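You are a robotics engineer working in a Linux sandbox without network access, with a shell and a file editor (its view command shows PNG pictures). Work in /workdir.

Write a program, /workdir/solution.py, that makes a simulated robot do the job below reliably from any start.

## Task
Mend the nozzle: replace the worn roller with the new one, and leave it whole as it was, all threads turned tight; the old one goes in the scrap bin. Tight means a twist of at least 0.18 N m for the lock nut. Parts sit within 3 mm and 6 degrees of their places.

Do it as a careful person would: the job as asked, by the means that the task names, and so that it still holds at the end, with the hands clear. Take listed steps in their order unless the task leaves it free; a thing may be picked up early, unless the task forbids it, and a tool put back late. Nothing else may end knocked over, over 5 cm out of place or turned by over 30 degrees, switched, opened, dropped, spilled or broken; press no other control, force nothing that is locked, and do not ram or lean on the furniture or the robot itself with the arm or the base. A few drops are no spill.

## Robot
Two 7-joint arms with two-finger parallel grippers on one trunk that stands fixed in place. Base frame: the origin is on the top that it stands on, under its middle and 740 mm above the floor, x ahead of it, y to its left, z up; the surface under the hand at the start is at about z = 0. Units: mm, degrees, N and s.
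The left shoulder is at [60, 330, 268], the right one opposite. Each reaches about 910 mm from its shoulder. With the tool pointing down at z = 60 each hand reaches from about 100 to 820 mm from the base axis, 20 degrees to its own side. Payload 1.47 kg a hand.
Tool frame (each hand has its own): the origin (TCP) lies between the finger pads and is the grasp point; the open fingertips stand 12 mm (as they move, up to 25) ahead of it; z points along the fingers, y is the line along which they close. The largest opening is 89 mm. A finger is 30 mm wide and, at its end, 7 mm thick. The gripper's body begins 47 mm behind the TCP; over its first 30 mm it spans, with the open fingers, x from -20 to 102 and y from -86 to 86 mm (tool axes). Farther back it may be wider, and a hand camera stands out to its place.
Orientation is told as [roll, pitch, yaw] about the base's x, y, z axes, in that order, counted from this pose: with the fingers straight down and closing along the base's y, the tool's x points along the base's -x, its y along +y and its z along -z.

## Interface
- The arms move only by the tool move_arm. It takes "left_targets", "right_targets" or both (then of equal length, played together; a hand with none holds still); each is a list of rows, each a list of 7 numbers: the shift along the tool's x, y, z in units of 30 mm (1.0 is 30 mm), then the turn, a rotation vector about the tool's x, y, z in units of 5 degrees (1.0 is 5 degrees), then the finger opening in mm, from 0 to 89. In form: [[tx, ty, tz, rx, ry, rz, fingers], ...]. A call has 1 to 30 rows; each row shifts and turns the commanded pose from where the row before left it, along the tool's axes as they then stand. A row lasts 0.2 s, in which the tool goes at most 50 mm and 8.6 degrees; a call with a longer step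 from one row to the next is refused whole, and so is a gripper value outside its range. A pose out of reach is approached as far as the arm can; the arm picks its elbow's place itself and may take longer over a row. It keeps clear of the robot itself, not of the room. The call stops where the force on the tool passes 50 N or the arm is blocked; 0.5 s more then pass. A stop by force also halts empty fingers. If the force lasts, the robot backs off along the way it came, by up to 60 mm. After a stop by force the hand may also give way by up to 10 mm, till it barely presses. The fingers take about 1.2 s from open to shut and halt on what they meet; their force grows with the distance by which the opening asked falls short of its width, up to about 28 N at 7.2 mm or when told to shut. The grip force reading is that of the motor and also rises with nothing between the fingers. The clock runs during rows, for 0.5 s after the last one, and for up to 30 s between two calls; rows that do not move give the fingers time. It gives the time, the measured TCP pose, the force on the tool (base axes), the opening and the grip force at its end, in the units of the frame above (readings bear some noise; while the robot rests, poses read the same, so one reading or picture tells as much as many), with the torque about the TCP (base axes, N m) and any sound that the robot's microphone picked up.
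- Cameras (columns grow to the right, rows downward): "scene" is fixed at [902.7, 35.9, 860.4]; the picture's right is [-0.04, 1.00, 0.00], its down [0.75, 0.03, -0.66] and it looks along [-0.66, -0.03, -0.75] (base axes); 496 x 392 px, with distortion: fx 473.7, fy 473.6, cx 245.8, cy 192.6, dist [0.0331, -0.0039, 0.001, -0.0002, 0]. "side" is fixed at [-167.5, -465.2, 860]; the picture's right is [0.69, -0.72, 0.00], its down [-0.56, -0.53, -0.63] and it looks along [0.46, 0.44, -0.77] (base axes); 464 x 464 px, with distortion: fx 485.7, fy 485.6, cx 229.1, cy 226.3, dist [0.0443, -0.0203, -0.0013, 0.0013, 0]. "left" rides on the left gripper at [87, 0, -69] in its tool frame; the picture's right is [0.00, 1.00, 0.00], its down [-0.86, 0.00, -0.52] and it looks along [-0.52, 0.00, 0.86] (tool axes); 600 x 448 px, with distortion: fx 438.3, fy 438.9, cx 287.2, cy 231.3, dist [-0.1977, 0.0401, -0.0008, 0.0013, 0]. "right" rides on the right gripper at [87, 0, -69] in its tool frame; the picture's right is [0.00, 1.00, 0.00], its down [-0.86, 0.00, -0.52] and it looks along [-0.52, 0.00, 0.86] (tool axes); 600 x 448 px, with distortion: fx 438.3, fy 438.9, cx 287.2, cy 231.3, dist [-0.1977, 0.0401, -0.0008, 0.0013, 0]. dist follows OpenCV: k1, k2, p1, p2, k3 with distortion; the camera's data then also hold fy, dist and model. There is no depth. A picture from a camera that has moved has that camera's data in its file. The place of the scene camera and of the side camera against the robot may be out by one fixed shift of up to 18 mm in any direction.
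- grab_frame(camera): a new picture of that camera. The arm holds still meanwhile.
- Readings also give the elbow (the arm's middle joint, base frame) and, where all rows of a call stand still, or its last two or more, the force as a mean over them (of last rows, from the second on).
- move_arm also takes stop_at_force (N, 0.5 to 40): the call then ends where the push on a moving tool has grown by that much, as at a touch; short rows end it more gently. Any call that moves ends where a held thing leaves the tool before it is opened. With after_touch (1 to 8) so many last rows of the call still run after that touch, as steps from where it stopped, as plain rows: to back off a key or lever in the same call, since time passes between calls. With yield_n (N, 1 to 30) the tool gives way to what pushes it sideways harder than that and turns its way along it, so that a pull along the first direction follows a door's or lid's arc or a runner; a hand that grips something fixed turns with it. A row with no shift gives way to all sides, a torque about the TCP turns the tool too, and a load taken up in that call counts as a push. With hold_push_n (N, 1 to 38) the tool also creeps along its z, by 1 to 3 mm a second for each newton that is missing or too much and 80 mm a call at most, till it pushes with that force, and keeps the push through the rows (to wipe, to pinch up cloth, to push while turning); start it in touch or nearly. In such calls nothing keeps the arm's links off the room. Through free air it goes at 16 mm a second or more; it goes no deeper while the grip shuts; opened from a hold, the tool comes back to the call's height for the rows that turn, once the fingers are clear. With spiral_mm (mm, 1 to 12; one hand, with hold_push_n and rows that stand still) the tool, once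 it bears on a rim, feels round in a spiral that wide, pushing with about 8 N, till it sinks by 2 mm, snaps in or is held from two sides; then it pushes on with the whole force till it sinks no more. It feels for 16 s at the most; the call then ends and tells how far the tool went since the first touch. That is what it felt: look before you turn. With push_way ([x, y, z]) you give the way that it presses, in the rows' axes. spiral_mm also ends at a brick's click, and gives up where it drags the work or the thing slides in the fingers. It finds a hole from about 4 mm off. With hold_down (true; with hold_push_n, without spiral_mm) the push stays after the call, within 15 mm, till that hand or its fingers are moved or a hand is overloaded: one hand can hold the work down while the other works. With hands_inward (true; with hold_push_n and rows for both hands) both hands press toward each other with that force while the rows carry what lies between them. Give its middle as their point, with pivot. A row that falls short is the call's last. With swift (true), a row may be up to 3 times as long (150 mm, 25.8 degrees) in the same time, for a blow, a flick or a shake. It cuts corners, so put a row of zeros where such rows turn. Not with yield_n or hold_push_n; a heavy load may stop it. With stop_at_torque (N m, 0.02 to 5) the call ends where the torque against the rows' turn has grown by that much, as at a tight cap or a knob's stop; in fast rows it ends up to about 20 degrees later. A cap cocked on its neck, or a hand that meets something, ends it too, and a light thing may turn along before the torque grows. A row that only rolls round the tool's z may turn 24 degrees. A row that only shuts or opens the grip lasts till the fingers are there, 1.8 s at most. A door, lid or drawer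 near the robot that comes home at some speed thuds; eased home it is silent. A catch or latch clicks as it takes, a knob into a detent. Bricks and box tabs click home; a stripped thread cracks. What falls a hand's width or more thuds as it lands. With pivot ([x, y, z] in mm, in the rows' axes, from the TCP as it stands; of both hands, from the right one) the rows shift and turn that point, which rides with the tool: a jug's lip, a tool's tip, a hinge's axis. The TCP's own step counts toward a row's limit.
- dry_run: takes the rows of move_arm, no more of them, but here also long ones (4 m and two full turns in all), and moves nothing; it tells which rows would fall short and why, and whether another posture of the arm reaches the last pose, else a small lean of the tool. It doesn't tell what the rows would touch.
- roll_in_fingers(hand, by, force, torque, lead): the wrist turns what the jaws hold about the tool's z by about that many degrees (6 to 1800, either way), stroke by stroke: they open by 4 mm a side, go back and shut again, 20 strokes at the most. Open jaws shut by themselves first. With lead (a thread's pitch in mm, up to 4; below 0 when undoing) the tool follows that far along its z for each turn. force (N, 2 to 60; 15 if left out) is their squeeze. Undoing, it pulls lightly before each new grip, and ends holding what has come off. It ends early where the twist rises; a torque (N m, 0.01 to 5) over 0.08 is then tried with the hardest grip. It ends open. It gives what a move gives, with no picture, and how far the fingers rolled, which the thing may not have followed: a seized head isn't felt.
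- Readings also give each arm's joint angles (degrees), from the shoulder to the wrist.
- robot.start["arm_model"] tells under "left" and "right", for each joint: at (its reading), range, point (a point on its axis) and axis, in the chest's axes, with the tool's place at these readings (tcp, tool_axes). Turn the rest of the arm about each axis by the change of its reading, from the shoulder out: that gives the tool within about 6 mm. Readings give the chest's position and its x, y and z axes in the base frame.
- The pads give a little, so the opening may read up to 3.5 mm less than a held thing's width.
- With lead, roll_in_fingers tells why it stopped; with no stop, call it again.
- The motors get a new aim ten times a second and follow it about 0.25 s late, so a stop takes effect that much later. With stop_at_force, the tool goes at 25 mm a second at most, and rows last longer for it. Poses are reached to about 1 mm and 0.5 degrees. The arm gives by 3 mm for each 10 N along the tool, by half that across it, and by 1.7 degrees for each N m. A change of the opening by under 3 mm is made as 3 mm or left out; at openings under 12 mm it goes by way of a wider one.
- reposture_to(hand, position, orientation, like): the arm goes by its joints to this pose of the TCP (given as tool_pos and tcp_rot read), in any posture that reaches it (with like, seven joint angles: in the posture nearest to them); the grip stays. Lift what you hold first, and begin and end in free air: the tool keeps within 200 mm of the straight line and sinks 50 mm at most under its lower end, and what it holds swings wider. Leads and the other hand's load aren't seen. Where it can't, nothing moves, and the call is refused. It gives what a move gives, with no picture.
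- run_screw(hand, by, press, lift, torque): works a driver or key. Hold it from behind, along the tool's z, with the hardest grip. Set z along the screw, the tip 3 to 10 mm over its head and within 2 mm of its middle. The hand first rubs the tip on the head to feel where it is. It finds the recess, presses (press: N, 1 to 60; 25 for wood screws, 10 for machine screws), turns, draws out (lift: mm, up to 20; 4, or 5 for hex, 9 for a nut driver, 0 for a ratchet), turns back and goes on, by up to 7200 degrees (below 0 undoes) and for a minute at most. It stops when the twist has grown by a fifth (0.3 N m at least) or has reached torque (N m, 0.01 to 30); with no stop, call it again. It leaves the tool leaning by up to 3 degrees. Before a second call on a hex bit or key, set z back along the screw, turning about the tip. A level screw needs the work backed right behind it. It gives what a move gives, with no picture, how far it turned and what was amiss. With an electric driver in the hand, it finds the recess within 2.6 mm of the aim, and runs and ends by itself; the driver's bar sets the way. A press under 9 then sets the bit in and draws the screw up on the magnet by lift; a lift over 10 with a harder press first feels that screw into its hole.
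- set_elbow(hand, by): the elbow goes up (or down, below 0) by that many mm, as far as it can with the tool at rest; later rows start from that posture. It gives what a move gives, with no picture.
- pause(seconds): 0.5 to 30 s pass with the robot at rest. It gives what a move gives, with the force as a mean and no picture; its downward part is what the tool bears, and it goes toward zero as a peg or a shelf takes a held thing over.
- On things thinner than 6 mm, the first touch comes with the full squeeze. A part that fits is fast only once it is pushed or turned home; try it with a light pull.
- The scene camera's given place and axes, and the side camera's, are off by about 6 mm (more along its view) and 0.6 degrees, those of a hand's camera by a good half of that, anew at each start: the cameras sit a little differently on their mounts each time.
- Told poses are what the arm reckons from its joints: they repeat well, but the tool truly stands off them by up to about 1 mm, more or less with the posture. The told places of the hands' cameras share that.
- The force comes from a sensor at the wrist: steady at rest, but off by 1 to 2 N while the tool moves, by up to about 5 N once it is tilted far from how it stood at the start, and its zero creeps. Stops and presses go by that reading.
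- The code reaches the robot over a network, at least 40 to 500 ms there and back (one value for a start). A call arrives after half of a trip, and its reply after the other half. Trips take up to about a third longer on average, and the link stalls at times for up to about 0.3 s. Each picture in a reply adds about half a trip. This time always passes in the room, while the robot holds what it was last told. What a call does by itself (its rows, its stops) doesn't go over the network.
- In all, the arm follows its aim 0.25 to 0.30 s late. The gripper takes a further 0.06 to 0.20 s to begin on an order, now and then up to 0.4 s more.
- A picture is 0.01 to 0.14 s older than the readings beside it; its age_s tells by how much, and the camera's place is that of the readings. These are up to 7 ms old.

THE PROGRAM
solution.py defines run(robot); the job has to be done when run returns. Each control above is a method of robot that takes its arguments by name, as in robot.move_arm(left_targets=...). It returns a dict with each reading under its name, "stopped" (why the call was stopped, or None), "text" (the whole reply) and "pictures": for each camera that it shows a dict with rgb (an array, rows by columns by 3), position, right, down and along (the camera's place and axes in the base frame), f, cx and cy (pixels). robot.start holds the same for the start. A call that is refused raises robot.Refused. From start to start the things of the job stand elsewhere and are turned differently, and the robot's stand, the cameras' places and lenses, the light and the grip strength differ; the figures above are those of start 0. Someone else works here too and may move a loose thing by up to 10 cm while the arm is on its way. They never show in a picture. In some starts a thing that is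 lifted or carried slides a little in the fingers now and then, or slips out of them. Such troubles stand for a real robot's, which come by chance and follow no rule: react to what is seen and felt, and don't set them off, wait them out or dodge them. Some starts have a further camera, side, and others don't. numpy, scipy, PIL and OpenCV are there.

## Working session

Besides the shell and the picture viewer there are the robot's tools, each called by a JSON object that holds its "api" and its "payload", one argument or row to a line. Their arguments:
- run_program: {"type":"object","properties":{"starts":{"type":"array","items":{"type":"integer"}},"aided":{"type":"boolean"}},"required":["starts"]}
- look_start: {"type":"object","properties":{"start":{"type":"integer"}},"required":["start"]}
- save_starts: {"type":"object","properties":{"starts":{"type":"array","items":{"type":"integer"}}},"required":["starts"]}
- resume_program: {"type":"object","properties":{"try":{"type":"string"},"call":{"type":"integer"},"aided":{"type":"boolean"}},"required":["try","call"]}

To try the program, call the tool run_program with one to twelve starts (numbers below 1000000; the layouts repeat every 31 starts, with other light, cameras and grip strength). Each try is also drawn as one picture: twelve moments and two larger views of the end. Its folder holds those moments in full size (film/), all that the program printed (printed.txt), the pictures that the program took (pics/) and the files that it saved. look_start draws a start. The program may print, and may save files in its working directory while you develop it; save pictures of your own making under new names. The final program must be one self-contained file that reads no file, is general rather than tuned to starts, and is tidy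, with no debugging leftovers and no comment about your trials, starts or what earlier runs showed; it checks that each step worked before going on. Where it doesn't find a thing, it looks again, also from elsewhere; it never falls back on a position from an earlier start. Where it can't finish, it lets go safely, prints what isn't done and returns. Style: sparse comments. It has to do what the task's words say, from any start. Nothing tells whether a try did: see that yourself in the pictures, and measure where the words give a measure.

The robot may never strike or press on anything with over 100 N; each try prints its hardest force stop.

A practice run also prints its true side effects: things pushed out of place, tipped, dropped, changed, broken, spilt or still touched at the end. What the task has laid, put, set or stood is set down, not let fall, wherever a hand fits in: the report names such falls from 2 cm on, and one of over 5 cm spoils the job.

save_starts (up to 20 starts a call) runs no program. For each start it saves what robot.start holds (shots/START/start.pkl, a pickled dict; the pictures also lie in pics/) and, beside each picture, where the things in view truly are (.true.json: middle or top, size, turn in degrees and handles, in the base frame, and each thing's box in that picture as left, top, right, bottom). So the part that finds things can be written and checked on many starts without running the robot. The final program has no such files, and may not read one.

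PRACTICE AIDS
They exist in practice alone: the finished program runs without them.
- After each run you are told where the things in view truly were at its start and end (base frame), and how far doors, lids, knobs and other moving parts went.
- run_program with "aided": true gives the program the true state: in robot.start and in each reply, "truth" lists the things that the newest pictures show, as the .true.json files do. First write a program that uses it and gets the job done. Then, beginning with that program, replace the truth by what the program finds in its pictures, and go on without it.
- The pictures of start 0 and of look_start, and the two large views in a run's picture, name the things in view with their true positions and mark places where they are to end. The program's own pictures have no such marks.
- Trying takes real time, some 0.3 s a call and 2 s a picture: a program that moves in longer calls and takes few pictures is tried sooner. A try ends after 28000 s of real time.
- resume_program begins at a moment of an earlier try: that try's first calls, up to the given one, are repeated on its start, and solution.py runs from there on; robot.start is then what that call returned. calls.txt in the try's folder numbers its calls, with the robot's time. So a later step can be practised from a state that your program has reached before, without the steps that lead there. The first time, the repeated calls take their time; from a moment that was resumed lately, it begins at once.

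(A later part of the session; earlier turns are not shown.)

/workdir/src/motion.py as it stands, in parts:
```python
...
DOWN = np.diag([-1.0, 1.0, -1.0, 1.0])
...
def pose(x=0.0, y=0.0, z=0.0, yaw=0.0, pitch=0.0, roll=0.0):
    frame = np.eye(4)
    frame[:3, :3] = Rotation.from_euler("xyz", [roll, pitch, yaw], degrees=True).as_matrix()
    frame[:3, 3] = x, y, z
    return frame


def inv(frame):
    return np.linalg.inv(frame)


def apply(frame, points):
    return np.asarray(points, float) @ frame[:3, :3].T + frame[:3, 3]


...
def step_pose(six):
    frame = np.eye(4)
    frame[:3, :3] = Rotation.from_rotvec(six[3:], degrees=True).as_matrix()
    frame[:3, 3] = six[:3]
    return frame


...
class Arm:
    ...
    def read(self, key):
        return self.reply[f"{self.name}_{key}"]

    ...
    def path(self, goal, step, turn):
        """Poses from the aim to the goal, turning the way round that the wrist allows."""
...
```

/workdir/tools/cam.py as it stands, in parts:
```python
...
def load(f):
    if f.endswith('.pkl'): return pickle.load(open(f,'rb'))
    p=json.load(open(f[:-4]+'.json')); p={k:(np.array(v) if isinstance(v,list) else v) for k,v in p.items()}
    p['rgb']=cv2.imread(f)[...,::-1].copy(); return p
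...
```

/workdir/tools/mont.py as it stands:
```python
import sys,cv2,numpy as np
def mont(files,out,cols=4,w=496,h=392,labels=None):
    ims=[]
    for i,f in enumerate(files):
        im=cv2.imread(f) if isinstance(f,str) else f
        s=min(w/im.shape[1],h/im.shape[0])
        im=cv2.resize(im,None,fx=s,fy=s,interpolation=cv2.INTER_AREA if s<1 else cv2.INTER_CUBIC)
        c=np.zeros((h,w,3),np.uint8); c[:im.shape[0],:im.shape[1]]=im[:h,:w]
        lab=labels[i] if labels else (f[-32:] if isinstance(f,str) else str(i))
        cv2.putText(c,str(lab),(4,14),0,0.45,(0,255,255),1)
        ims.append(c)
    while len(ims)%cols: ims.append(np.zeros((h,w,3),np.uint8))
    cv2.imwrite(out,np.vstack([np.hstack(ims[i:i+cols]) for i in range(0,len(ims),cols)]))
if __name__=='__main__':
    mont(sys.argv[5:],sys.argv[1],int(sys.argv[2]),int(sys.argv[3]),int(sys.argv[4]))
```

View /workdir/view/m.png

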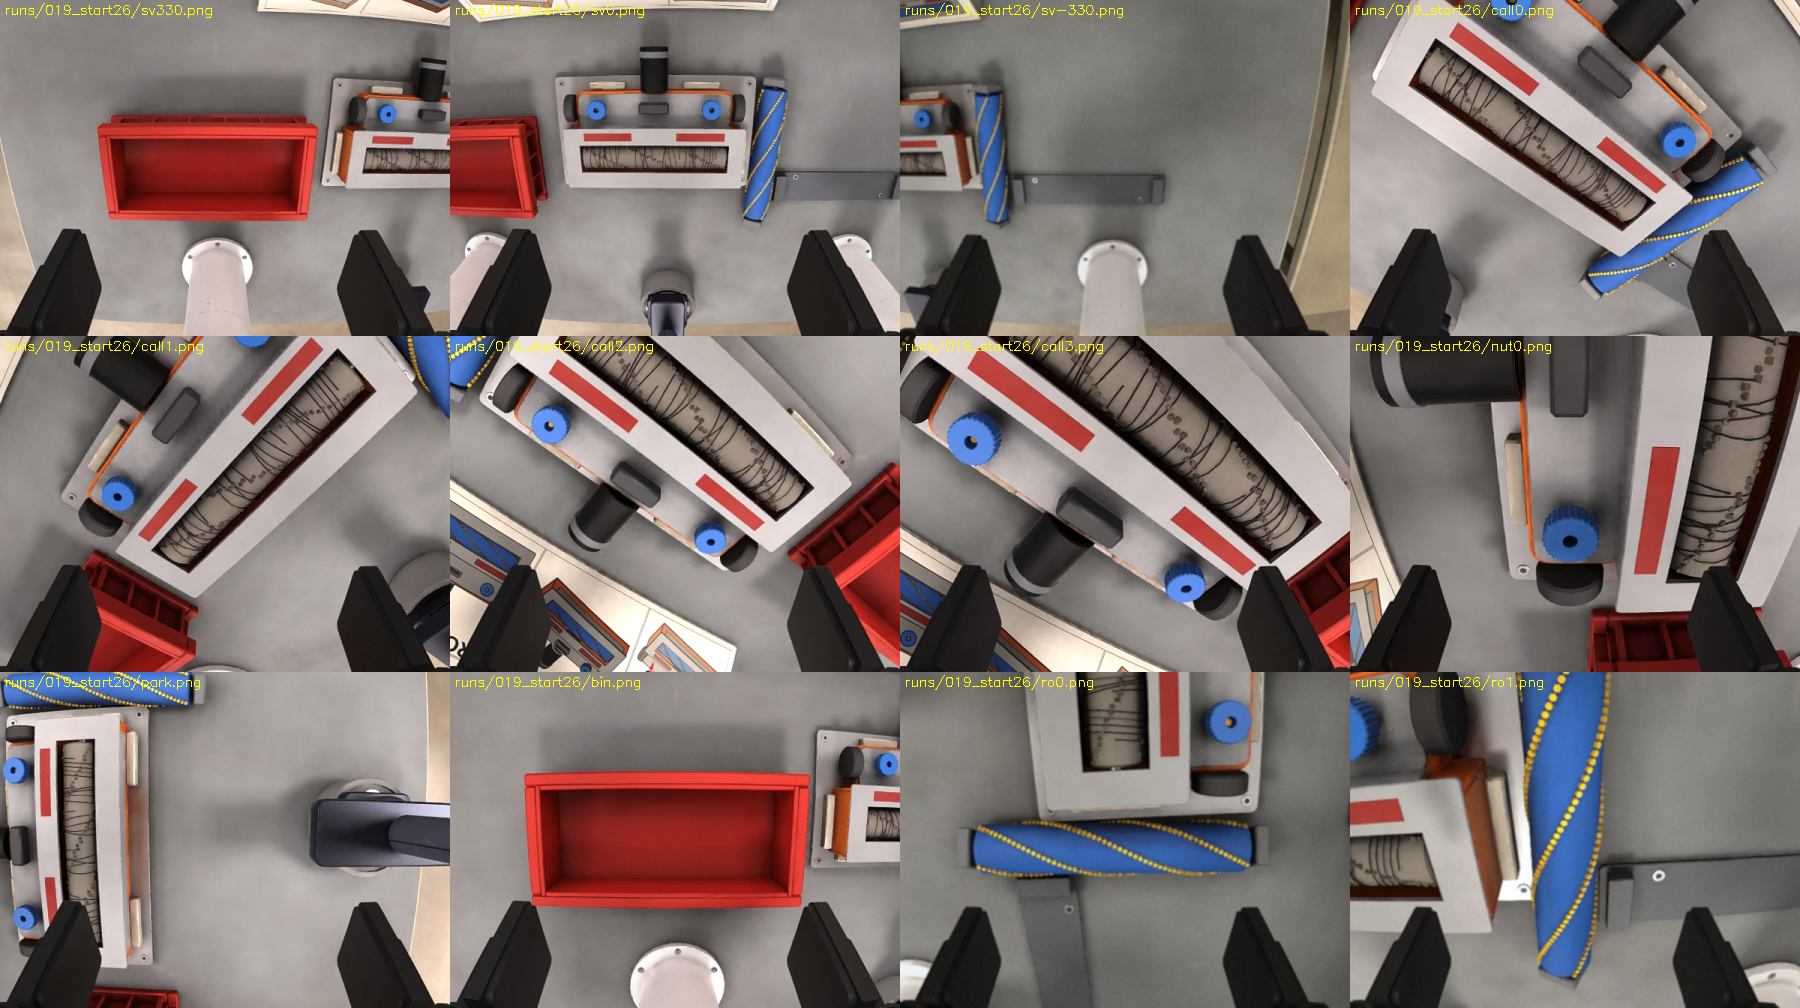

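```bash
cd /workdir; cat > src/vision.py <<'E'


# ---------------------------------------------------------------- pictures

LIGHT = np.array([1, 1, 1]) / 3
RED = np.array([1, -1, 0])
BLUE = np.array([-1, 0, 1])
CAMERA_IN_TOOL = np.array([87.0, 0.0, -69.0])
CAMERA_LEAN = 31.1


class Eye:
    """A hand camera with its own white balance and its measured offset on the mount."""

    def __init__(self):
        self.mount = np.eye(4)
        self.gain = None


class View:
    def __init__(self, picture, eye):
        self.eye = eye
        left, _, right = np.linalg.svd(np.array([picture[k] for k in ("right", "down", "along")], float).T)
        self.told = np.eye(4)
        self.told[:3, :3], self.told[:3, 3] = left @ right, picture["position"]
        self.lens = np.array([[picture["f"], 0, picture["cx"]], [0, picture["fy"], picture["cy"]], [0, 0, 1]])
        self.dist = np.array(picture["dist"], float)
        rgb = cv2.GaussianBlur(np.asarray(picture["rgb"], np.float32), (0, 0), 0.8)
        if eye.gain is None:
            lit = rgb[(rgb.min(2) > 45) & (rgb.max(2) < 240)]
            eye.gain = 1 / np.median(lit / lit.mean(1, keepdims=True), axis=0)
        self.rgb = rgb * eye.gain

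    @property
    def frame(self):
        return self.told @ self.eye.mount

    @property
    def tool(self):
        """The tool pose that goes with this picture."""
        return self.told @ inv(pose(*CAMERA_IN_TOOL, pitch=-CAMERA_LEAN) @ pose(yaw=90))

    def project(self, points):
        local = apply(inv(self.frame), points)
        depth = np.maximum(local[:, 2], 1.0)
        x, y = np.clip(local[:, 0] / depth, -1.3, 1.3), np.clip(local[:, 1] / depth, -1.3, 1.3)
        k1, k2, p1, p2, k3 = self.dist
        r = x * x + y * y
        radial = 1 + r * (k1 + r * (k2 + r * k3))
        bent = np.c_[x * radial + 2 * p1 * x * y + p2 * (r + 2 * x * x),
                     y * radial + p1 * (r + 2 * y * y) + 2 * p2 * x * y]
        return bent * np.diag(self.lens)[:2] + self.lens[:2, 2]

    def inside(self, pixels, margin=2):
        return ((pixels >= margin) & (pixels < np.array(self.rgb.shape[1::-1]) - 1 - margin)).all(-1)

    def rays(self, pixels):
        flat = cv2.undistortPointsIter(np.asarray(pixels, float).reshape(-1, 1, 2), self.lens, self.dist,
                                       None, None, (cv2.TERM_CRITERIA_COUNT, 20, 0)).reshape(-1, 2)
        return np.c_[flat, np.ones(len(flat))] @ self.frame[:3, :3].T

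    def onto(self, pixels, z):
        rays, origin = self.rays(pixels), self.frame[:3, 3]
        return origin + rays * ((z - origin[2]) / np.minimum(rays[:, 2], -0.05))[:, None]

    def mask(self, colour):
        r, g, b = np.moveaxis(self.rgb / (self.rgb.sum(2, keepdims=True) + 30), 2, 0)
        if colour == "red":
            return (r - g > 0.17) & (g - b < 0.07)
        if colour == "blue":
            return (b - r > 0.16) & (b - g > 0.06)
        if colour == "yellow":
            return (g - b > 0.16) & (g > 0.66 * r)
        return (r - g > 0.15) & (g - b > 0.09)

    def blobs(self, mask, z):
        """Outlines laid onto a height, as (middle, heading of the length, length, width, pixels)."""
        found = []
        for contour in cv2.findContours(mask.astype(np.uint8), cv2.RETR_EXTERNAL, cv2.CHAIN_APPROX_NONE)[0]:
            if len(contour) >= 20:
                pixels = contour.reshape(-1, 2)
                middle, size, angle = cv2.minAreaRect(self.onto(pixels, z)[:, :2].astype(np.float32))
                found.append((np.array([*middle, z]), angle - 90 * (size[0] > size[1]), max(size), min(size), pixels))
        return found


# ---------------------------------------------------------------- edge models
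# An edge sample is a point, its tangent, a point within the shape and the colour that is stronger within.

def line(start, end, within, colour, spacing=4.0):
    start, end = np.array(start, float), np.array(end, float)
    length = np.linalg.norm(end - start)
    count = max(2, round(length / spacing))
    points = start + np.outer((np.arange(count) + 1) / (count + 1), end - start)
    return np.c_[points, np.tile(np.r_[(end - start) / length, within, colour], (count, 1))]


def rectangle(x0, x1, y0, y1, z, colour):
    corners = [(x0, y0, z), (x1, y0, z), (x1, y1, z), (x0, y1, z)]
    within = np.mean(corners, axis=0)
    return np.vstack([line(corners[i - 1], corners[i], within, colour, 4.0 if i % 2 == 0 else 2.0) for i in range(4)])


def arc(middle, radius, within, colour, facing=0.0, half=math.pi, count=24):
    angles = facing + half * np.linspace(-1, 1, count + 2)[1:-1]
    out = np.c_[np.cos(angles), np.sin(angles), np.zeros(count)]
    return np.c_[middle + radius * out, -out[:, 1], out[:, 0], out[:, 2], np.tile(np.r_[within, colour], (count, 1))]


def cylinder(camera, radius, half, colour, spacing=4.0):
    """The outline of a cylinder along z, as seen from the camera."""
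    facing = math.atan2(camera[1], camera[0])
    seen = math.acos(min(radius / max(math.hypot(*camera[:2]), 1e-6), 1.0))
    edges = []
    for end in (-1, 1):
        middle = np.array([0, 0, end * half])
        if end * camera[2] > half:
            edges.append(arc(middle, radius, middle, colour, facing + math.pi, math.pi - seen))
        elif seen:
            edges.append(arc(middle, radius, (0, 0, 0), colour, facing, seen, 16))
        if seen:
            x, y = radius * math.cos(facing + end * seen), radius * math.sin(facing + end * seen)
            edges.append(line((x, y, -half), (x, y, half), (0, 0, 0), colour, spacing))
    return np.vstack(edges)


def match(view, place, edges, reach):
    """Seeks each sample's edge across its direction. Gives points, normals, offsets and the count in view."""
    points = apply(place, edges[:, :3])
    pixels = view.project(points)
    keep = view.inside(pixels, 4)
    if not keep.any():
        return np.zeros((0, 3)), np.zeros((0, 2)), np.zeros(0), 0
    edges, points, pixels = edges[keep], points[keep], pixels[keep]
    along = view.project(apply(place, edges[:, :3] + 0.2 * edges[:, 3:6])) - pixels
    normals = along[:, ::-1] * [1, -1] / (np.linalg.norm(along, axis=1, keepdims=True) + 1e-9)
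    normals *= np.sign(((pixels - view.project(apply(place, edges[:, 6:9]))) * normals).sum(1))[:, None]
    steps = np.arange(-reach - 2, reach + 3)
    probes = (pixels[:, None] + steps[None, :, None] * normals[:, None]).astype(np.float32)
    colours = cv2.remap(view.rgb, probes[..., 0], probes[..., 1], cv2.INTER_LINEAR, borderMode=cv2.BORDER_REPLICATE)
    profile = (colours * edges[:, None, 9:]).sum(2)
    fall = (profile[:, :-2] - profile[:, 2:]) / 2
    before, here, after = fall[:, :-2], fall[:, 1:-1], fall[:, 2:]
    peaks = np.where((here >= before) & (here >= after), here, 0)
    best = np.argmax(peaks * np.exp(-0.5 * (steps[2:-2] / reach) ** 2), axis=1)
    before, here, after, peak = (a[np.arange(len(best)), best] for a in (before, here, after, peaks))
    offsets = best - reach + 0.5 * (after - before) / np.maximum(2 * here - before - after, 1e-6)
    good = peak > 4.0
    return points[good], normals[good], ((pixels * normals).sum(1) + offsets)[good], len(points)


def fit(views, shape, place, slack, reaches=(10, 6, 3, 2), calibrate=False):
    """Moves a shape (and with calibrate the camera's mount) onto its edges in the views.

    slack is the expected error of the place along and about its own axes. Gives the place and the
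    share of samples in view that found their edge.
    """
    start, eye = place, views[0].eye
    slack = np.r_[slack, [6, 6, 12, 1, 1, 1] if calibrate else []]
    change, score = np.zeros(len(slack)), 0.0
    mount = eye.mount

    def misses(change, matches):
        if calibrate:
            eye.mount = mount @ step_pose(change[6:])
        moved = start @ step_pose(change[:6]) @ inv(place)
        return np.concatenate([(view.project(apply(moved, points)) * normals).sum(1) - offsets
                               for view, (points, normals, offsets, _) in zip(views, matches)])

    for reach in reaches:
        matches = [match(v, place, shape(apply(inv(place), v.frame[:3, 3])), reach) for v in views]
        if sum(len(m[0]) for m in matches) < 12:
            return place, 0.0
        for _ in range(4):
            miss = misses(change, matches)
            slopes = np.array([misses(change + 0.01 * unit, matches) - miss for unit in np.eye(len(slack))]).T / 0.01
            weights = 0.25 / (1 + (miss / (0.25 * reach)) ** 2)
            change = change - np.linalg.solve(slopes.T @ (slopes * weights[:, None]) + np.diag(slack ** -2.0),
                                              slopes.T @ (miss * weights) + change / slack ** 2)
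        score = (np.abs(misses(change, matches)) < 1.5).sum() / sum(m[3] for m in matches)
        place = start @ step_pose(change[:6])
    return place, score
E
cat > src/parts.py <<'E'


# ---------------------------------------------------------------- the parts
# Nozzle and plate share a frame: origin on the table under the tab, x toward the neck, y along the roller.

STUD_Y, SHELF_Z, PLATE_Z, RIM_Z = 76.0, 37.0, 55.0, 52.0
NUT_RADIUS, NUT_HALF = 12.5, 8.8
SEAT = pose(-68.0, 0, 36.0)
DRUM_RADIUS, DRUM_HALF, ROLLER_HALF = 18.0, 101.0, 115.5
ALONG_Y = pose(roll=-90)
FLAT, FREE = (3, 3, 0.01, 0.01, 0.01, 2), (8, 8, 8, 6, 6, 6)

PLATE_EDGES = np.vstack([rectangle(-42, -31, 30, 95, 55.3, RED), rectangle(-42, -31, -95, -30, 55.3, RED),
                         rectangle(-88, -48, -102, 102, PLATE_Z, -LIGHT)])


def plate_shape(camera):
    return PLATE_EDGES


def nut_shape(camera):
    edges = [cylinder(camera, NUT_RADIUS, NUT_HALF, BLUE, 3.0)]
    if abs(camera[2]) > 0.35 * np.linalg.norm(camera):
        face = np.array([0, 0, math.copysign(NUT_HALF, camera[2])])
        edges.append(arc(face, 3.1, face, -BLUE))
    return np.vstack(edges)


def drum_shape(camera, radius=DRUM_RADIUS, colour=BLUE):
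    edges = cylinder(apply(inv(ALONG_Y), camera), radius, DRUM_HALF, colour)
    edges[:, :9] = apply(ALONG_Y, edges[:, :9].reshape(-1, 3)).reshape(-1, 9)
    return edges
E
cat > tools/lib.py <<'E'
import pickle,sys,os,glob,json
for f in ['motion','vision','parts']: exec(open('/workdir/src/%s.py'%f).read())
np.set_printoptions(precision=2,suppress=True,linewidth=160)
def loadp(f):
    if f.endswith('.pkl'): return pickle.load(open(f,'rb'))
    p=json.load(open(f[:-4]+'.json'));p['rgb']=cv2.imread(f)[...,::-1].copy();return p
def V(f,eye): 
    p=loadp(f);v=View(p,eye);v.pic=p;return v
def six(T): return np.r_[T[:3,3],Rotation.from_matrix(T[:3,:3]).as_euler('xyz',degrees=True)]
def tr(v,name): return [t for t in v.pic['truth'] if t['name']==name and 'centre' in t]
def draw(v,items,s=1.5,gam=1):
    im=cv2.resize(np.clip(v.rgb[...,::-1],0,255).astype(np.uint8),None,fx=s,fy=s,interpolation=cv2.INTER_CUBIC)
    for place,shape in items:
        e=shape(apply(inv(place),v.frame[:3,3]))
        for u in v.project(apply(place,e[:,:3])):
            cv2.circle(im,tuple(np.round(((u+.5)*s-.5)*16).astype(int).tolist()),16,(0,255,0),-1,cv2.LINE_AA,4)
    return im
sys.path.insert(0,'/workdir/tools')
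from mont import mont
STARTS=[1,3,8,9,13,17,26,28,2,5,23,7]
E
cat > /tmp/a.py <<'E'
exec(open('/workdir/tools/lib.py').read())
import time
out={}
for s in STARTS:
    d='runs/019_start%d/'%s
    for h,sv in (('l','sv330'),('r','sv-330')):
        eye=Eye();V(d+sv+'.pkl',eye)
        vs=[V(d+'cal%s%d.pkl'%(h,i),eye) for i in range(4)]
        y0=tr(vs[0],'sole plate')[0]['centre'][1]
        t=time.time()
        P,sc=fit(vs,plate_shape,pose(352,y0,0),FLAT,(20,12,8,4,2,2),True)
        ns=[fit(vs,nut_shape,P@pose(0,k*76,45.6),(2,2,1,.01,.01,.01),(5,3,2)) for k in (1,-1)]
        print(s,h,six(P)[[0,1,5]]-[352,y0,0],'%.2f'%sc,six(eye.mount),[(six(inv(P)@n)[:3].round(2).tolist(),round(float(c),2)) for n,c in ns],'%.1fs'%(time.time()-t))
        out[s,h]=(eye.mount,eye.gain,P)
print(six(vs[0].tool@DOWN))
pickle.dump(out,open('/tmp/cal.pkl','wb'))
E
python3 /tmp/a.py
```

```text
1 l [-0.31  0.71  0.53] 0.95 [-1.65  4.77 -6.25  0.05  0.18 -0.18] [([0.05, 76.02, 45.3], 0.8), ([0.07, -76.05, 45.25], 0.8)] 0.2s
1 r [-0.39 -0.43 -0.03] 0.98 [-2.69 -1.93  1.9   0.04 -0.04 -0.07] [([0.07, 76.11, 45.43], 0.79), ([0.04, -76.09, 45.25], 0.8)] 0.2s
3 l [ 1.59 -0.1   0.2 ] 0.89 [-2.57 -1.03 -0.59 -0.12  0.11 -0.02] [([0.2, 76.21, 45.15], 0.79), ([0.21, -76.03, 45.4], 0.76)] 0.2s
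3 r [ 0.19 -0.36  0.21] 0.87 [ 2.15 -2.43 -3.72  0.    0.27  0.02] [([0.28, 76.27, 45.21], 0.79), ([0.24, -76.06, 45.5], 0.8)] 0.2s
8 l [ 0.03 -0.83  0.02] 0.97 [ 4.06 -2.48 -3.24 -0.25 -0.3  -0.29] [([0.15, 75.99, 45.4], 0.79), ([0.13, -76.03, 45.31], 0.79)] 0.1s
8 r [ 0.61 -0.31 -0.34] 0.96 [ 1.85  2.51  0.73 -0.04  0.25  0.17] [([0.2, 76.24, 45.57], 0.78), ([0.14, -76.27, 45.46], 0.79)] 0.2s
9 l [-0.1  -0.44 -0.07] 0.99 [ 1.78 -2.58  0.5  -0.1   0.13 -0.32] [([0.11, 76.01, 45.34], 0.79), ([0.1, -76.05, 45.21], 0.8)] 0.2s
9 r [-0.19 -0.87 -0.4 ] 0.99 [ 1.41 -1.02  2.62 -0.05  0.08  0.24] [([0.11, 76.1, 45.42], 0.78), ([0.17, -76.14, 45.42], 0.8)] 0.2s
13 l [-0.28 -0.02  0.18] 0.93 [-0.24  2.26 -1.25 -0.2  -0.01 -0.45] [([0.24, 76.18, 45.31], 0.8), ([0.2, -76.04, 45.33], 0.76)] 0.2s
13 r [-0.46 -0.36 -0.14] 0.91 [ 2.09  1.84 -0.14  0.06  0.01 -0.09] [([0.18, 76.17, 45.11], 0.78), ([0.13, -76.1, 45.1], 0.79)] 0.2s
17 l [-0.24 -0.67 -0.09] 0.89 [-1.5   1.06 -7.09  0.08  0.02 -0.38] [([0.24, 76.06, 45.25], 0.8), ([0.16, -75.96, 45.45], 0.79)] 0.1s
17 r [-0.3   0.71  0.94] 0.87 [-0.4  -3.3  -0.85 -0.25  0.54 -0.75] [([0.23, 76.19, 45.44], 0.77), ([0.31, -76.21, 45.09], 0.79)] 0.2s
26 l [ 0.36 -0.45  0.03] 1.00 [-0.27  0.68  1.99 -0.43 -0.41 -0.19] [([0.05, 76.04, 45.58], 0.8), ([0.06, -76.11, 45.58], 0.79)] 0.2s
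26 r [ 0.77 -1.05 -0.22] 0.98 [ 1.81 -2.56 -6.56 -0.26 -0.    0.1 ] [([0.19, 76.49, 45.24], 0.77), ([0.07, -76.05, 45.78], 0.8)] 0.1s
28 l [0.35 0.09 0.08] 0.88 [ 1.44  1.55 -7.67 -0.02  0.18 -0.25] [([0.2, 76.1, 45.13], 0.77), ([0.19, -76.02, 45.35], 0.77)] 0.2s
28 r [-0.4  -0.93 -0.42] 0.88 [ 2.53 -0.74  1.49 -0.41  0.13  0.25] [([0.35, 76.34, 45.34], 0.78), ([0.26, -76.26, 45.52], 0.79)] 0.2s
2 l [0.03 0.08 0.35] 1.00 [2.07 0.72 5.06 0.19 0.21 0.02] [([-0.0, 76.06, 45.56], 0.8), ([0.02, -76.06, 45.52], 0.79)] 0.2s
2 r [0.23 0.52 0.15] 0.99 [-0.4   1.08 -2.8  -0.09 -0.04  0.11] [([0.1, 76.37, 45.32], 0.79), ([0.08, -76.14, 45.5], 0.8)] 0.2s
5 l [-0.1  -0.42 -0.35] 1.00 [ 1.09 -0.45  1.36 -0.31 -0.25 -0.44] [([0.06, 76.17, 45.74], 0.8), ([0.16, -76.19, 45.22], 0.79)] 0.1s
5 r [ 0.48 -0.05  0.08] 1.00 [ 1.55  2.37 -2.5   0.17  0.16  0.32] [([0.06, 76.22, 45.31], 0.78), ([0.01, -76.06, 45.25], 0.8)] 0.1s
23 l [ 0.27 -0.36 -0.23] 1.00 [-2.3  -0.86 -4.04 -0.27  0.24  0.05] [([0.07, 76.13, 45.55], 0.79), ([0.23, -76.25, 45.01], 0.78)] 0.1s
23 r [-0.28  0.03 -0.17] 1.00 [ 3.42  4.87 -0.41 -0.08 -0.25 -0.03] [([0.13, 76.14, 45.41], 0.78), ([0.14, -76.15, 45.32], 0.8)] 0.1s
7 l [-0.3   1.1   0.24] 0.88 [ 2.76 -3.07 -1.23  0.21 -0.38 -0.5 ] [([0.21, 76.21, 45.62], 0.8), ([0.35, -76.07, 45.27], 0.82)] 0.1s
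7 r [0.08 0.96 0.28] 0.88 [-1.35  0.2   5.59 -0.32 -0.3   0.09] [([0.29, 76.23, 45.38], 0.77), ([0.19, -76.19, 45.39], 0.79)] 0.1s
[313.85  69.49 200.76   0.24  -0.17 147.43]
```

```bash
cd /workdir; cat > /tmp/a.py <<'E'
exec(open('/workdir/tools/lib.py').read())
cal=pickle.load(open('/tmp/cal.pkl','rb'))
def offs(views,P,edges,outdir,reach=5):
    r=[]
    for v in views:
        pts,n,o,c=match(v,P,edges,reach)
        if len(pts)<3: continue
        m=(v.project(pts)*n).sum(1);m2=(v.project(pts+P[:3,:3]@np.array(outdir,float))*n).sum(1)
        r+=list((o-m)/(m2-m))
    return np.median(r) if r else np.nan
E={'sx0':((-42,30,55.3),(-42,95,55.3),(-36,60,55.3),RED,(1,0,0)),'sx1':((-31,30,55.3),(-31,95,55.3),(-36,60,55.3),RED,(1,0,0)),
'sy0':((-42,30,55.3),(-31,30,55.3),(-36,60,55.3),RED,(0,1,0)),'sy1':((-42,95,55.3),(-31,95,55.3),(-36,60,55.3),RED,(0,1,0)),
'wx0':((-88,-102,55),(-88,102,55),(-68,0,55),-LIGHT,(1,0,0)),'wx1':((-48,-102,55),(-48,102,55),(-68,0,55),-LIGHT,(1,0,0)),
'wy':((-88,102,55),(-48,102,55),(-68,0,55),-LIGHT,(0,1,0)),
'ox0':((-111,-120,55),(-111,120,55),(-68,0,55),LIGHT,(1,0,0)),'oy':((-108,124,55),(-28,124,55),(-68,0,55),LIGHT,(0,1,0)),
'ox1':((-25.4,-120,55),(-25.4,120,55),(-68,0,55),LIGHT,(1,0,0)),'shelf':((19,25,37),(19,95,37),(0,60,37),BLUE,(1,0,0))}
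print(list(E))
for s in STARTS:
    d='runs/019_start%d/'%s
    eye=Eye();eye.mount,eye.gain,P=cal[s,'l']
    vs=[V(d+'call%d.pkl'%i,eye) for i in range(4)]
    print(s,np.array([offs(vs,P,line(*e[:4],2.0),e[4]) for e in E.values()]))
# rollers
ims=[]
for s in STARTS:
    d='runs/019_start%d/'%s
    eye=Eye();eye.mount,eye.gain,P=cal[s,'r']
    vs=[V(d+'ro%d.pkl'%i,eye) for i in range(2)]
    t=tr(vs[0],'new roller')[0]
    Q,sc=fit(vs,drum_shape,pose(*t['centre'],t['yaw']+90),(8,8,8,6,.01,6),(14,8,4,2,2))
    o=[]
    for r in (17,17.5,18,18.5,19):
        o.append(fit(vs,lambda c:drum_shape(c,r),Q,(8,8,8,6,.01,6),(4,2,2))[1])
    print(s,t['centre'],t['yaw'],t['tilt'],six(Q),'%.2f'%sc,np.array(o))
    if s in (1,26,28): ims+=[draw(v,[(Q,drum_shape)]) for v in vs]
mont(ims,'view/m.png',2,900,672)
E
python3 /tmp/a.py
```

```text
['sx0', 'sx1', 'sy0', 'sy1', 'wx0', 'wx1', 'wy', 'ox0', 'oy', 'ox1', 'shelf']
1 [ 0.11 -0.02  0.11  0.06  0.17 -0.26  0.03 -0.19 -0.14  0.83  0.2 ]
3 [ 0.15  0.03  0.16  0.08  1.14 -0.2  -0.04 -0.18 -0.16  0.96  0.24]
8 [ 0.06  0.02  0.08  0.1   0.1  -0.12  0.01 -0.15 -0.37  0.79  0.09]
9 [ 0.05  0.    0.09  0.1   0.12 -0.16  0.04 -0.16 -0.26  0.8   0.03]
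13 [ 0.12 -0.01  0.16  0.08  0.52 -0.21  0.   -0.2  -0.1   1.    0.16]
17 [ 0.07  0.01  0.08  0.07  1.17 -0.17  0.05 -0.07 -0.15  1.    0.19]
26 [ 0.07 -0.02  0.1   0.15  0.09 -0.16 -0.   -0.22 -0.32  0.77  0.08]
28 [ 0.1  -0.01  0.13  0.03  1.46 -0.19  0.01 -0.13 -0.18  1.08  0.25]
2 [ 0.19 -0.01  0.3   0.02  0.27 -0.18 -0.04 -0.13 -0.04  0.78  0.13]
5 [ 0.15 -0.1   0.29  0.23  0.16 -0.36 -0.   -0.42  0.52  0.81  0.28]
23 [ 0.17 -0.13  0.31  0.14  0.34 -0.31  0.07 -0.29  0.31  0.99  0.03]
7 [ 0.29 -0.06  0.33  0.11  1.4  -0.37 -0.03 -0.29  0.4   1.33  0.41]
1 [264.0, -239.0, 23.0] 167.0 60 [ 261.74 -238.59   23.88   -0.18   -0.   -103.32] 0.49 [0.42 0.47 0.49 0.62 0.7 ]
3 [146.0, -141.0, 20.0] -101.0 0 [ 145.52 -143.06   19.98    1.34    0.    -11.41] 0.44 [0.35 0.38 0.44 0.64 0.73]
8 [226.0, -470.0, 24.0] 162.0 150 [ 228.22 -470.9    25.41   -0.09   -0.   -109.04] 0.52 [0.33 0.42 0.54 0.68 0.72]
9 [297.0, -286.0, 21.0] 102.0 154 [ 296.43 -286.65   18.66   -1.44   -0.01 -168.84] 0.47 [0.43 0.43 0.49 0.61 0.72]
13 [350.0, -388.0, 21.0] -72.0 60 [ 349.37 -386.96   21.22   -1.32   -0.01   17.43] 0.47 [0.42 0.43 0.47 0.6  0.71]
17 [437.0, -265.0, 20.0] 97.0 0 [ 436.49 -265.99   18.94   -0.33    0.   -171.77] 0.47 [0.41 0.42 0.52 0.55 0.68]
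26 [278.0, -144.0, 20.0] 177.0 27 [ 278.17 -144.64   19.57    0.09    0.    -93.06] 0.48 [0.38 0.4  0.48 0.6  0.68]
28 [276.0, -304.0, 23.0] 34.0 2 [ 275.08 -302.42   21.32    2.53    0.01  123.75] 0.51 [0.47 0.48 0.51 0.64 0.7 ]
2 [171.0, -498.0, 23.0] -141.0 2 [ 170.28 -499.57   24.98    0.96   -0.    -50.67] 0.50 [0.41 0.45 0.5  0.68 0.72]
5 [154.0, -172.0, 23.0] -36.0 2 [ 153.66 -172.19   20.66   -2.41    0.01   54.57] 0.50 [0.45 0.46 0.5  0.59 0.71]
23 [284.0, -301.0, 23.0] 142.0 2 [ 285.72 -301.64   24.95   -0.81   -0.   -128.25] 0.53 [0.39 0.45 0.52 0.67 0.7 ]
7 [252.0, -168.0, 24.0] 38.0 3 [ 253.01 -165.65   26.23    0.98    0.    127.83] 0.48 [0.37 0.44 0.48 0.69 0.72]
```

View /workdir/view/m.png

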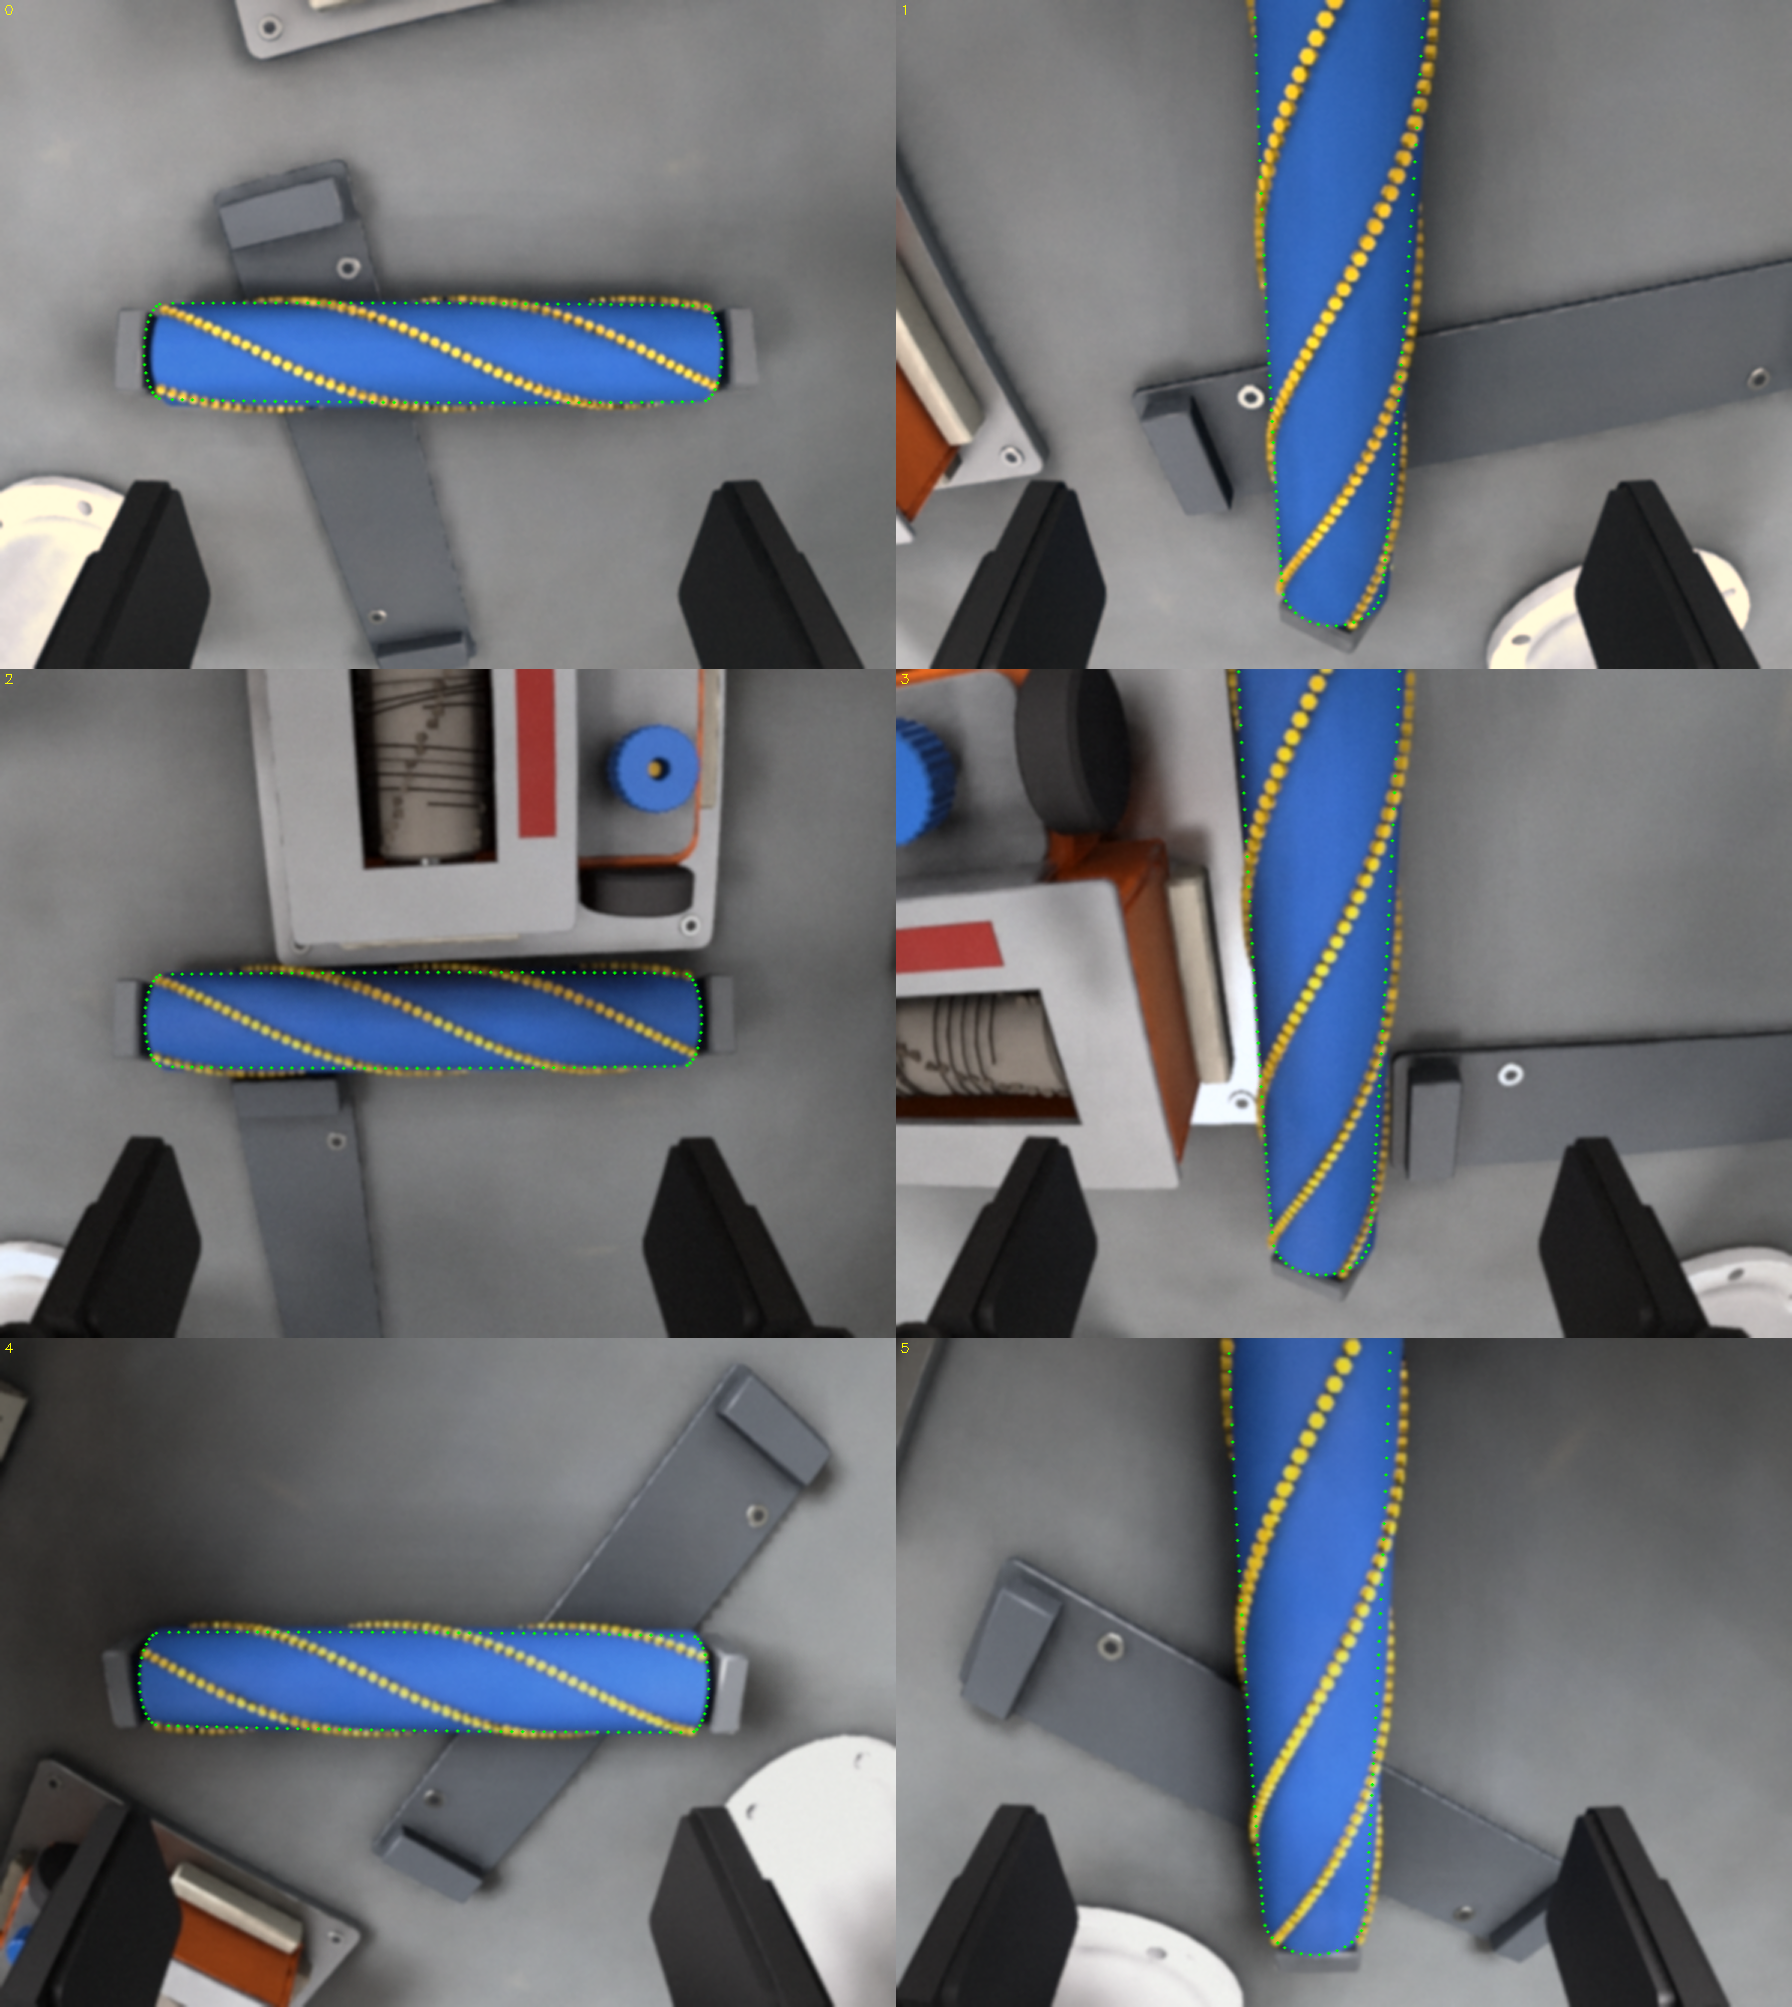

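```bash
cd /workdir; cat > /tmp/a.py <<'E'
exec(open('/workdir/tools/lib.py').read())
cal=pickle.load(open('/tmp/cal.pkl','rb'))
def oncyl(v,Q,px,r):
    o=apply(inv(Q),v.frame[:3,3]);d=v.rays(px)@Q[:3,:3]
    a=d[:,0]**2+d[:,2]**2;b=o[0]*d[:,0]+o[2]*d[:,2];c=o[0]**2+o[2]**2-r*r
    disc=b*b-a*c;ok=disc>0.45*a*r*r
    t=(-b-np.sqrt(np.maximum(disc,0)))/a;p=o+d*t[:,None]
    return p[ok,1],np.degrees(np.arctan2(p[ok,0],p[ok,2]))
for s in STARTS:
    d='runs/019_start%d/'%s
    eye=Eye();eye.mount,eye.gain,P=cal[s,'r']
    vs=[V(d+'ro%d.pkl'%i,eye) for i in range(2)]
    t=tr(vs[0],'new roller')[0]
    res=[]
    for r,h in ((19.3,100),(19.6,100),(20,100),(19.6,101),(19.6,99.5)):
        DRUM_HALF=h
        Q,sc=fit(vs,lambda c:drum_shape(c,r),pose(*t['centre'],t['yaw']+90),(8,8,8,6,.01,6),(10,6,3,2,2));res.append(sc)
    DRUM_HALF=100
    Q,sc=fit(vs,lambda c:drum_shape(c,19.7),pose(*t['centre'],t['yaw']+90),(8,8,8,6,.01,6),(10,6,3,2,2))
    o=[]
    for v in vs:
        y=v.rgb@np.array([.5,.5,-1.]);px=np.argwhere(y>15)[:,::-1];w=y[px[:,1],px[:,0]]
        S,TH=oncyl(v,Q,px,21.3);k=np.abs(S)<100;S,TH=S[k],TH[k]
        ks=np.arange(-2,2,.002);z=[np.exp(4j*np.radians(TH-k*S)).mean() for k in ks];i=np.argmax(np.abs(z))
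        ps=np.arange(2.5,6,.005);zz=[np.exp(2j*np.pi*S/p).mean() for p in ps];j=np.argmax(np.abs(zz))
        o+=[ks[i],np.degrees(np.angle(np.exp(4j*np.radians(TH+1.2*S)).mean()))/4,abs(z[i]),ps[j],np.angle(zz[j])/2/np.pi*ps[j],abs(zz[j])]
    print(s,t['tilt'],(six(Q)[:3]-t['centre']).round(1),six(Q)[3].round(1),np.array(res),np.array(o))
E
python3 /tmp/a.py
```

```text
1 60 [-0.7 -1.2 -2.5] -1.8 [0.72 0.6  0.4  0.56 0.55] [  1.37  16.8    0.97   3.57  -1.75   0.05   1.38 -13.8    0.96   3.5    1.67   0.05]
3 0 [-0.3 -0.5 -3.2] -0.5 [0.76 0.6  0.41 0.57 0.59] [  1.37 -34.38   0.97   3.55  -1.68   0.17   1.37  26.78   0.97   3.56   1.17   0.11]
8 150 [ 1.1  0.2 -2.1] -0.3 [0.71 0.55 0.39 0.5  0.52] [  1.37 -12.27   0.97   3.55   1.5    0.04   1.39  30.41   0.96   3.48   1.59   0.05]
9 154 [-0.1  0.3 -2.4] -0.1 [0.67 0.53 0.46 0.5  0.54] [  1.38 -11.19   0.97   3.55   1.68   0.07   1.36  31.06   0.96   3.6    0.81   0.06]
13 60 [-1.2 -1.  -3. ] 0.6 [0.74 0.63 0.42 0.57 0.61] [  1.37 -11.51   0.97   3.56  -1.68   0.07   1.38  14.73   0.96   3.63   0.69   0.06]
17 0 [ 0.  -0.5 -1.5] -0.1 [0.55 0.45 0.42 0.44 0.45] [  1.38 -44.15   0.97   3.54   1.59   0.08   1.37 -26.24   0.97   3.51   0.17   0.09]
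26 27 [-0.8 -1.5 -4. ] -1.1 [0.64 0.57 0.36 0.6  0.56] [ 1.38 10.56  0.97  3.58 -0.83  0.03  1.38 -7.94  0.97  3.67 -0.4   0.04]
28 2 [-1.2  0.3 -3.3] 2.2 [0.7  0.59 0.39 0.58 0.58] [  1.36 -43.75   0.97   3.57   1.57   0.07   1.37 -19.05   0.97   3.62  -0.09   0.05]
2 2 [ 0.2  0.5 -2.9] 2.0 [0.73 0.54 0.42 0.49 0.5 ] [  1.38  38.34   0.97   3.56   1.54   0.05   1.36 -14.81   0.97   3.61  -0.79   0.06]
5 2 [ 0.5 -0.  -2.6] -1.5 [0.63 0.47 0.41 0.42 0.45] [ 1.38 41.71  0.97  3.54 -1.76  0.06  1.37 15.65  0.97  3.51 -1.43  0.07]
23 2 [-0.5 -0.2 -2.8] -1.9 [0.7  0.51 0.41 0.49 0.48] [  1.38 -44.33   0.97   3.55   1.71   0.06   1.37  -4.37   0.96   3.5   -1.16   0.05]
7 3 [ 0.3  0.4 -2.3] 2.2 [0.74 0.55 0.43 0.51 0.52] [ 1.38 35.54  0.97  3.56 -1.73  0.06  1.38 -4.85  0.97  3.57 -0.52  0.05]
```

```bash
cd /workdir; python3 - <<'E'
s=open('/tmp/a.py').read()
s=s.replace("((19.3,100),(19.6,100),(20,100),(19.6,101),(19.6,99.5))","((18.7,100),(19,100),(19,100.5),(19,101),(19,99.5))").replace("drum_shape(c,19.7)","drum_shape(c,19)").replace("TH+1.2*S","TH-1.375*S").replace(",ps[j],np.angle(zz[j])/2/np.pi*ps[j],abs(zz[j])]","]")
s+='''
    if s in (3,17,28):
        v=vs[0];y=v.rgb@np.array([.5,.5,-1.]);y=cv2.GaussianBlur(y,(0,0),1);pk=(y==cv2.dilate(y,np.ones((5,5))))&(y>20)
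        S,TH=oncyl(v,Q,np.argwhere(pk)[:,::-1],21.3);row=np.round((TH-1.375*S-o[1])/90).astype(int)
        for r in np.unique(row): print('   row',r,np.sort(S[row==r]).round(1))
'''
open('/tmp/a.py','w').write(s)
E
python3 /tmp/a.py
```

```text
1 60 [-0.5 -0.9 -0.4] -1.6 [0.74 0.74 0.72 0.71 0.75] [  1.38 -30.05   0.97   1.4  -30.11   0.96]
3 0 [-0.  -0.5 -1.2] 0.1 [0.79 0.78 0.74 0.72 0.78] [ 1.39  0.01  0.97  1.38 -0.59  0.97]
   row -1 [47.8 51.2 54.8 58.3 61.9 65.5 69.2 72.3 76.1 79.3 83.2 86.7 89.6 93.8 96.8]
   row 0 [-15.6 -12.4  -8.8  -5.1  -1.5   2.1   5.2   8.7  12.3  15.9  19.5  23.1  26.7  29.9  33.7  36.9  40.8  44.1  47.6]
   row 1 [-79.5 -75.8 -72.8 -68.7 -65.2 -61.9 -58.  -54.8 -51.1 -47.4 -43.8 -40.2 -36.6 -33.6 -30.1 -26.5 -22.4 -18.9 -15.8]
   row 2 [-97.  -89.6 -85.9 -82.5 -78.9]
8 150 [ 0.8  0.2 -0.3] 0.2 [0.76 0.76 0.73 0.72 0.77] [ 1.38 29.18  0.97  1.38 29.82  0.96]
9 154 [ 0.3 -0.2 -0.1] 0.4 [0.73 0.71 0.74 0.73 0.78] [ 1.39 27.09  0.97  1.38 24.17  0.96]
13 60 [-0.9 -1.  -1.1] 0.2 [0.73 0.74 0.71 0.71 0.75] [ 1.38 29.76  0.97  1.4  29.42  0.96]
17 0 [ 0.5 -0.7  0.1] -0.9 [0.72 0.63 0.67 0.7  0.68] [1.41 2.16 0.97 1.37 2.41 0.97]
   row -2 [78.9 82.4 86.  89.5 93.1 96.9]
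   row -1 [15.4 18.4 22.5 25.9 29.4 32.9 36.4 39.9 43.5 47.1 50.7 54.4 58.2 61.5 65.4 68.3 72.5 76.2 79.1]
   row 0 [-47.7 -44.4 -41.1 -37.4 -34.2 -30.6 -27.  -23.4 -19.9 -16.4 -12.9  -9.4  -5.8  -2.3   1.2   4.8   7.9  11.5  15.2]
   row 1 [-97.  -93.4 -89.9 -86.5 -83.2 -79.4 -75.7 -72.6 -69.  -65.5 -62.  -58.5 -55.1 -51.6 -48.1]
26 27 [-0.6 -1.3 -2.3] -0.7 [0.63 0.66 0.69 0.68 0.67] [  1.37 -28.62   0.97   1.38 -26.83   0.97]
28 2 [-0.7  0.4 -1.1] 1.8 [0.76 0.76 0.73 0.71 0.76] [ 1.38 -1.39  0.97  1.38 -1.51  0.97]
   row -2 [83.1 86.6 90.  93.5 97.6]
   row -1 [19.4 23.  26.4 30.4 33.9 37.4 40.9 44.3 47.9 51.4 55.  58.7 62.4 65.6 68.9 72.8 76.3 79.8 82.8]
   row 0 [-47.3 -43.9 -40.5 -36.7 -33.4 -29.6 -26.  -22.8 -19.3 -15.7 -12.2  -8.6  -5.1  -1.6   2.4   5.9   9.4  12.5  16.1  19.7]
   row 1 [-96.8 -93.6 -89.9 -86.4 -82.9 -79.  -75.7 -72.  -68.8 -65.2 -61.6 -58.1 -54.5 -50.6 -47.6]
2 2 [ 0.2  0.1 -0.9] 1.8 [0.78 0.78 0.74 0.72 0.76] [ 1.39 -2.06  0.96  1.38 -0.76  0.97]
5 2 [ 0.4  0.6 -0.4] -1.0 [0.74 0.73 0.72 0.71 0.77] [ 1.4  -1.79  0.96  1.39 -1.13  0.96]
23 2 [-0.  -0.1 -0.8] -1.6 [0.71 0.76 0.71 0.7  0.76] [ 1.38 -0.44  0.97  1.39 -1.87  0.96]
7 3 [ 0.2  0.8 -0.6] 1.9 [0.75 0.77 0.73 0.72 0.79] [ 1.39 -2.73  0.97  1.39 -1.82  0.97]
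```

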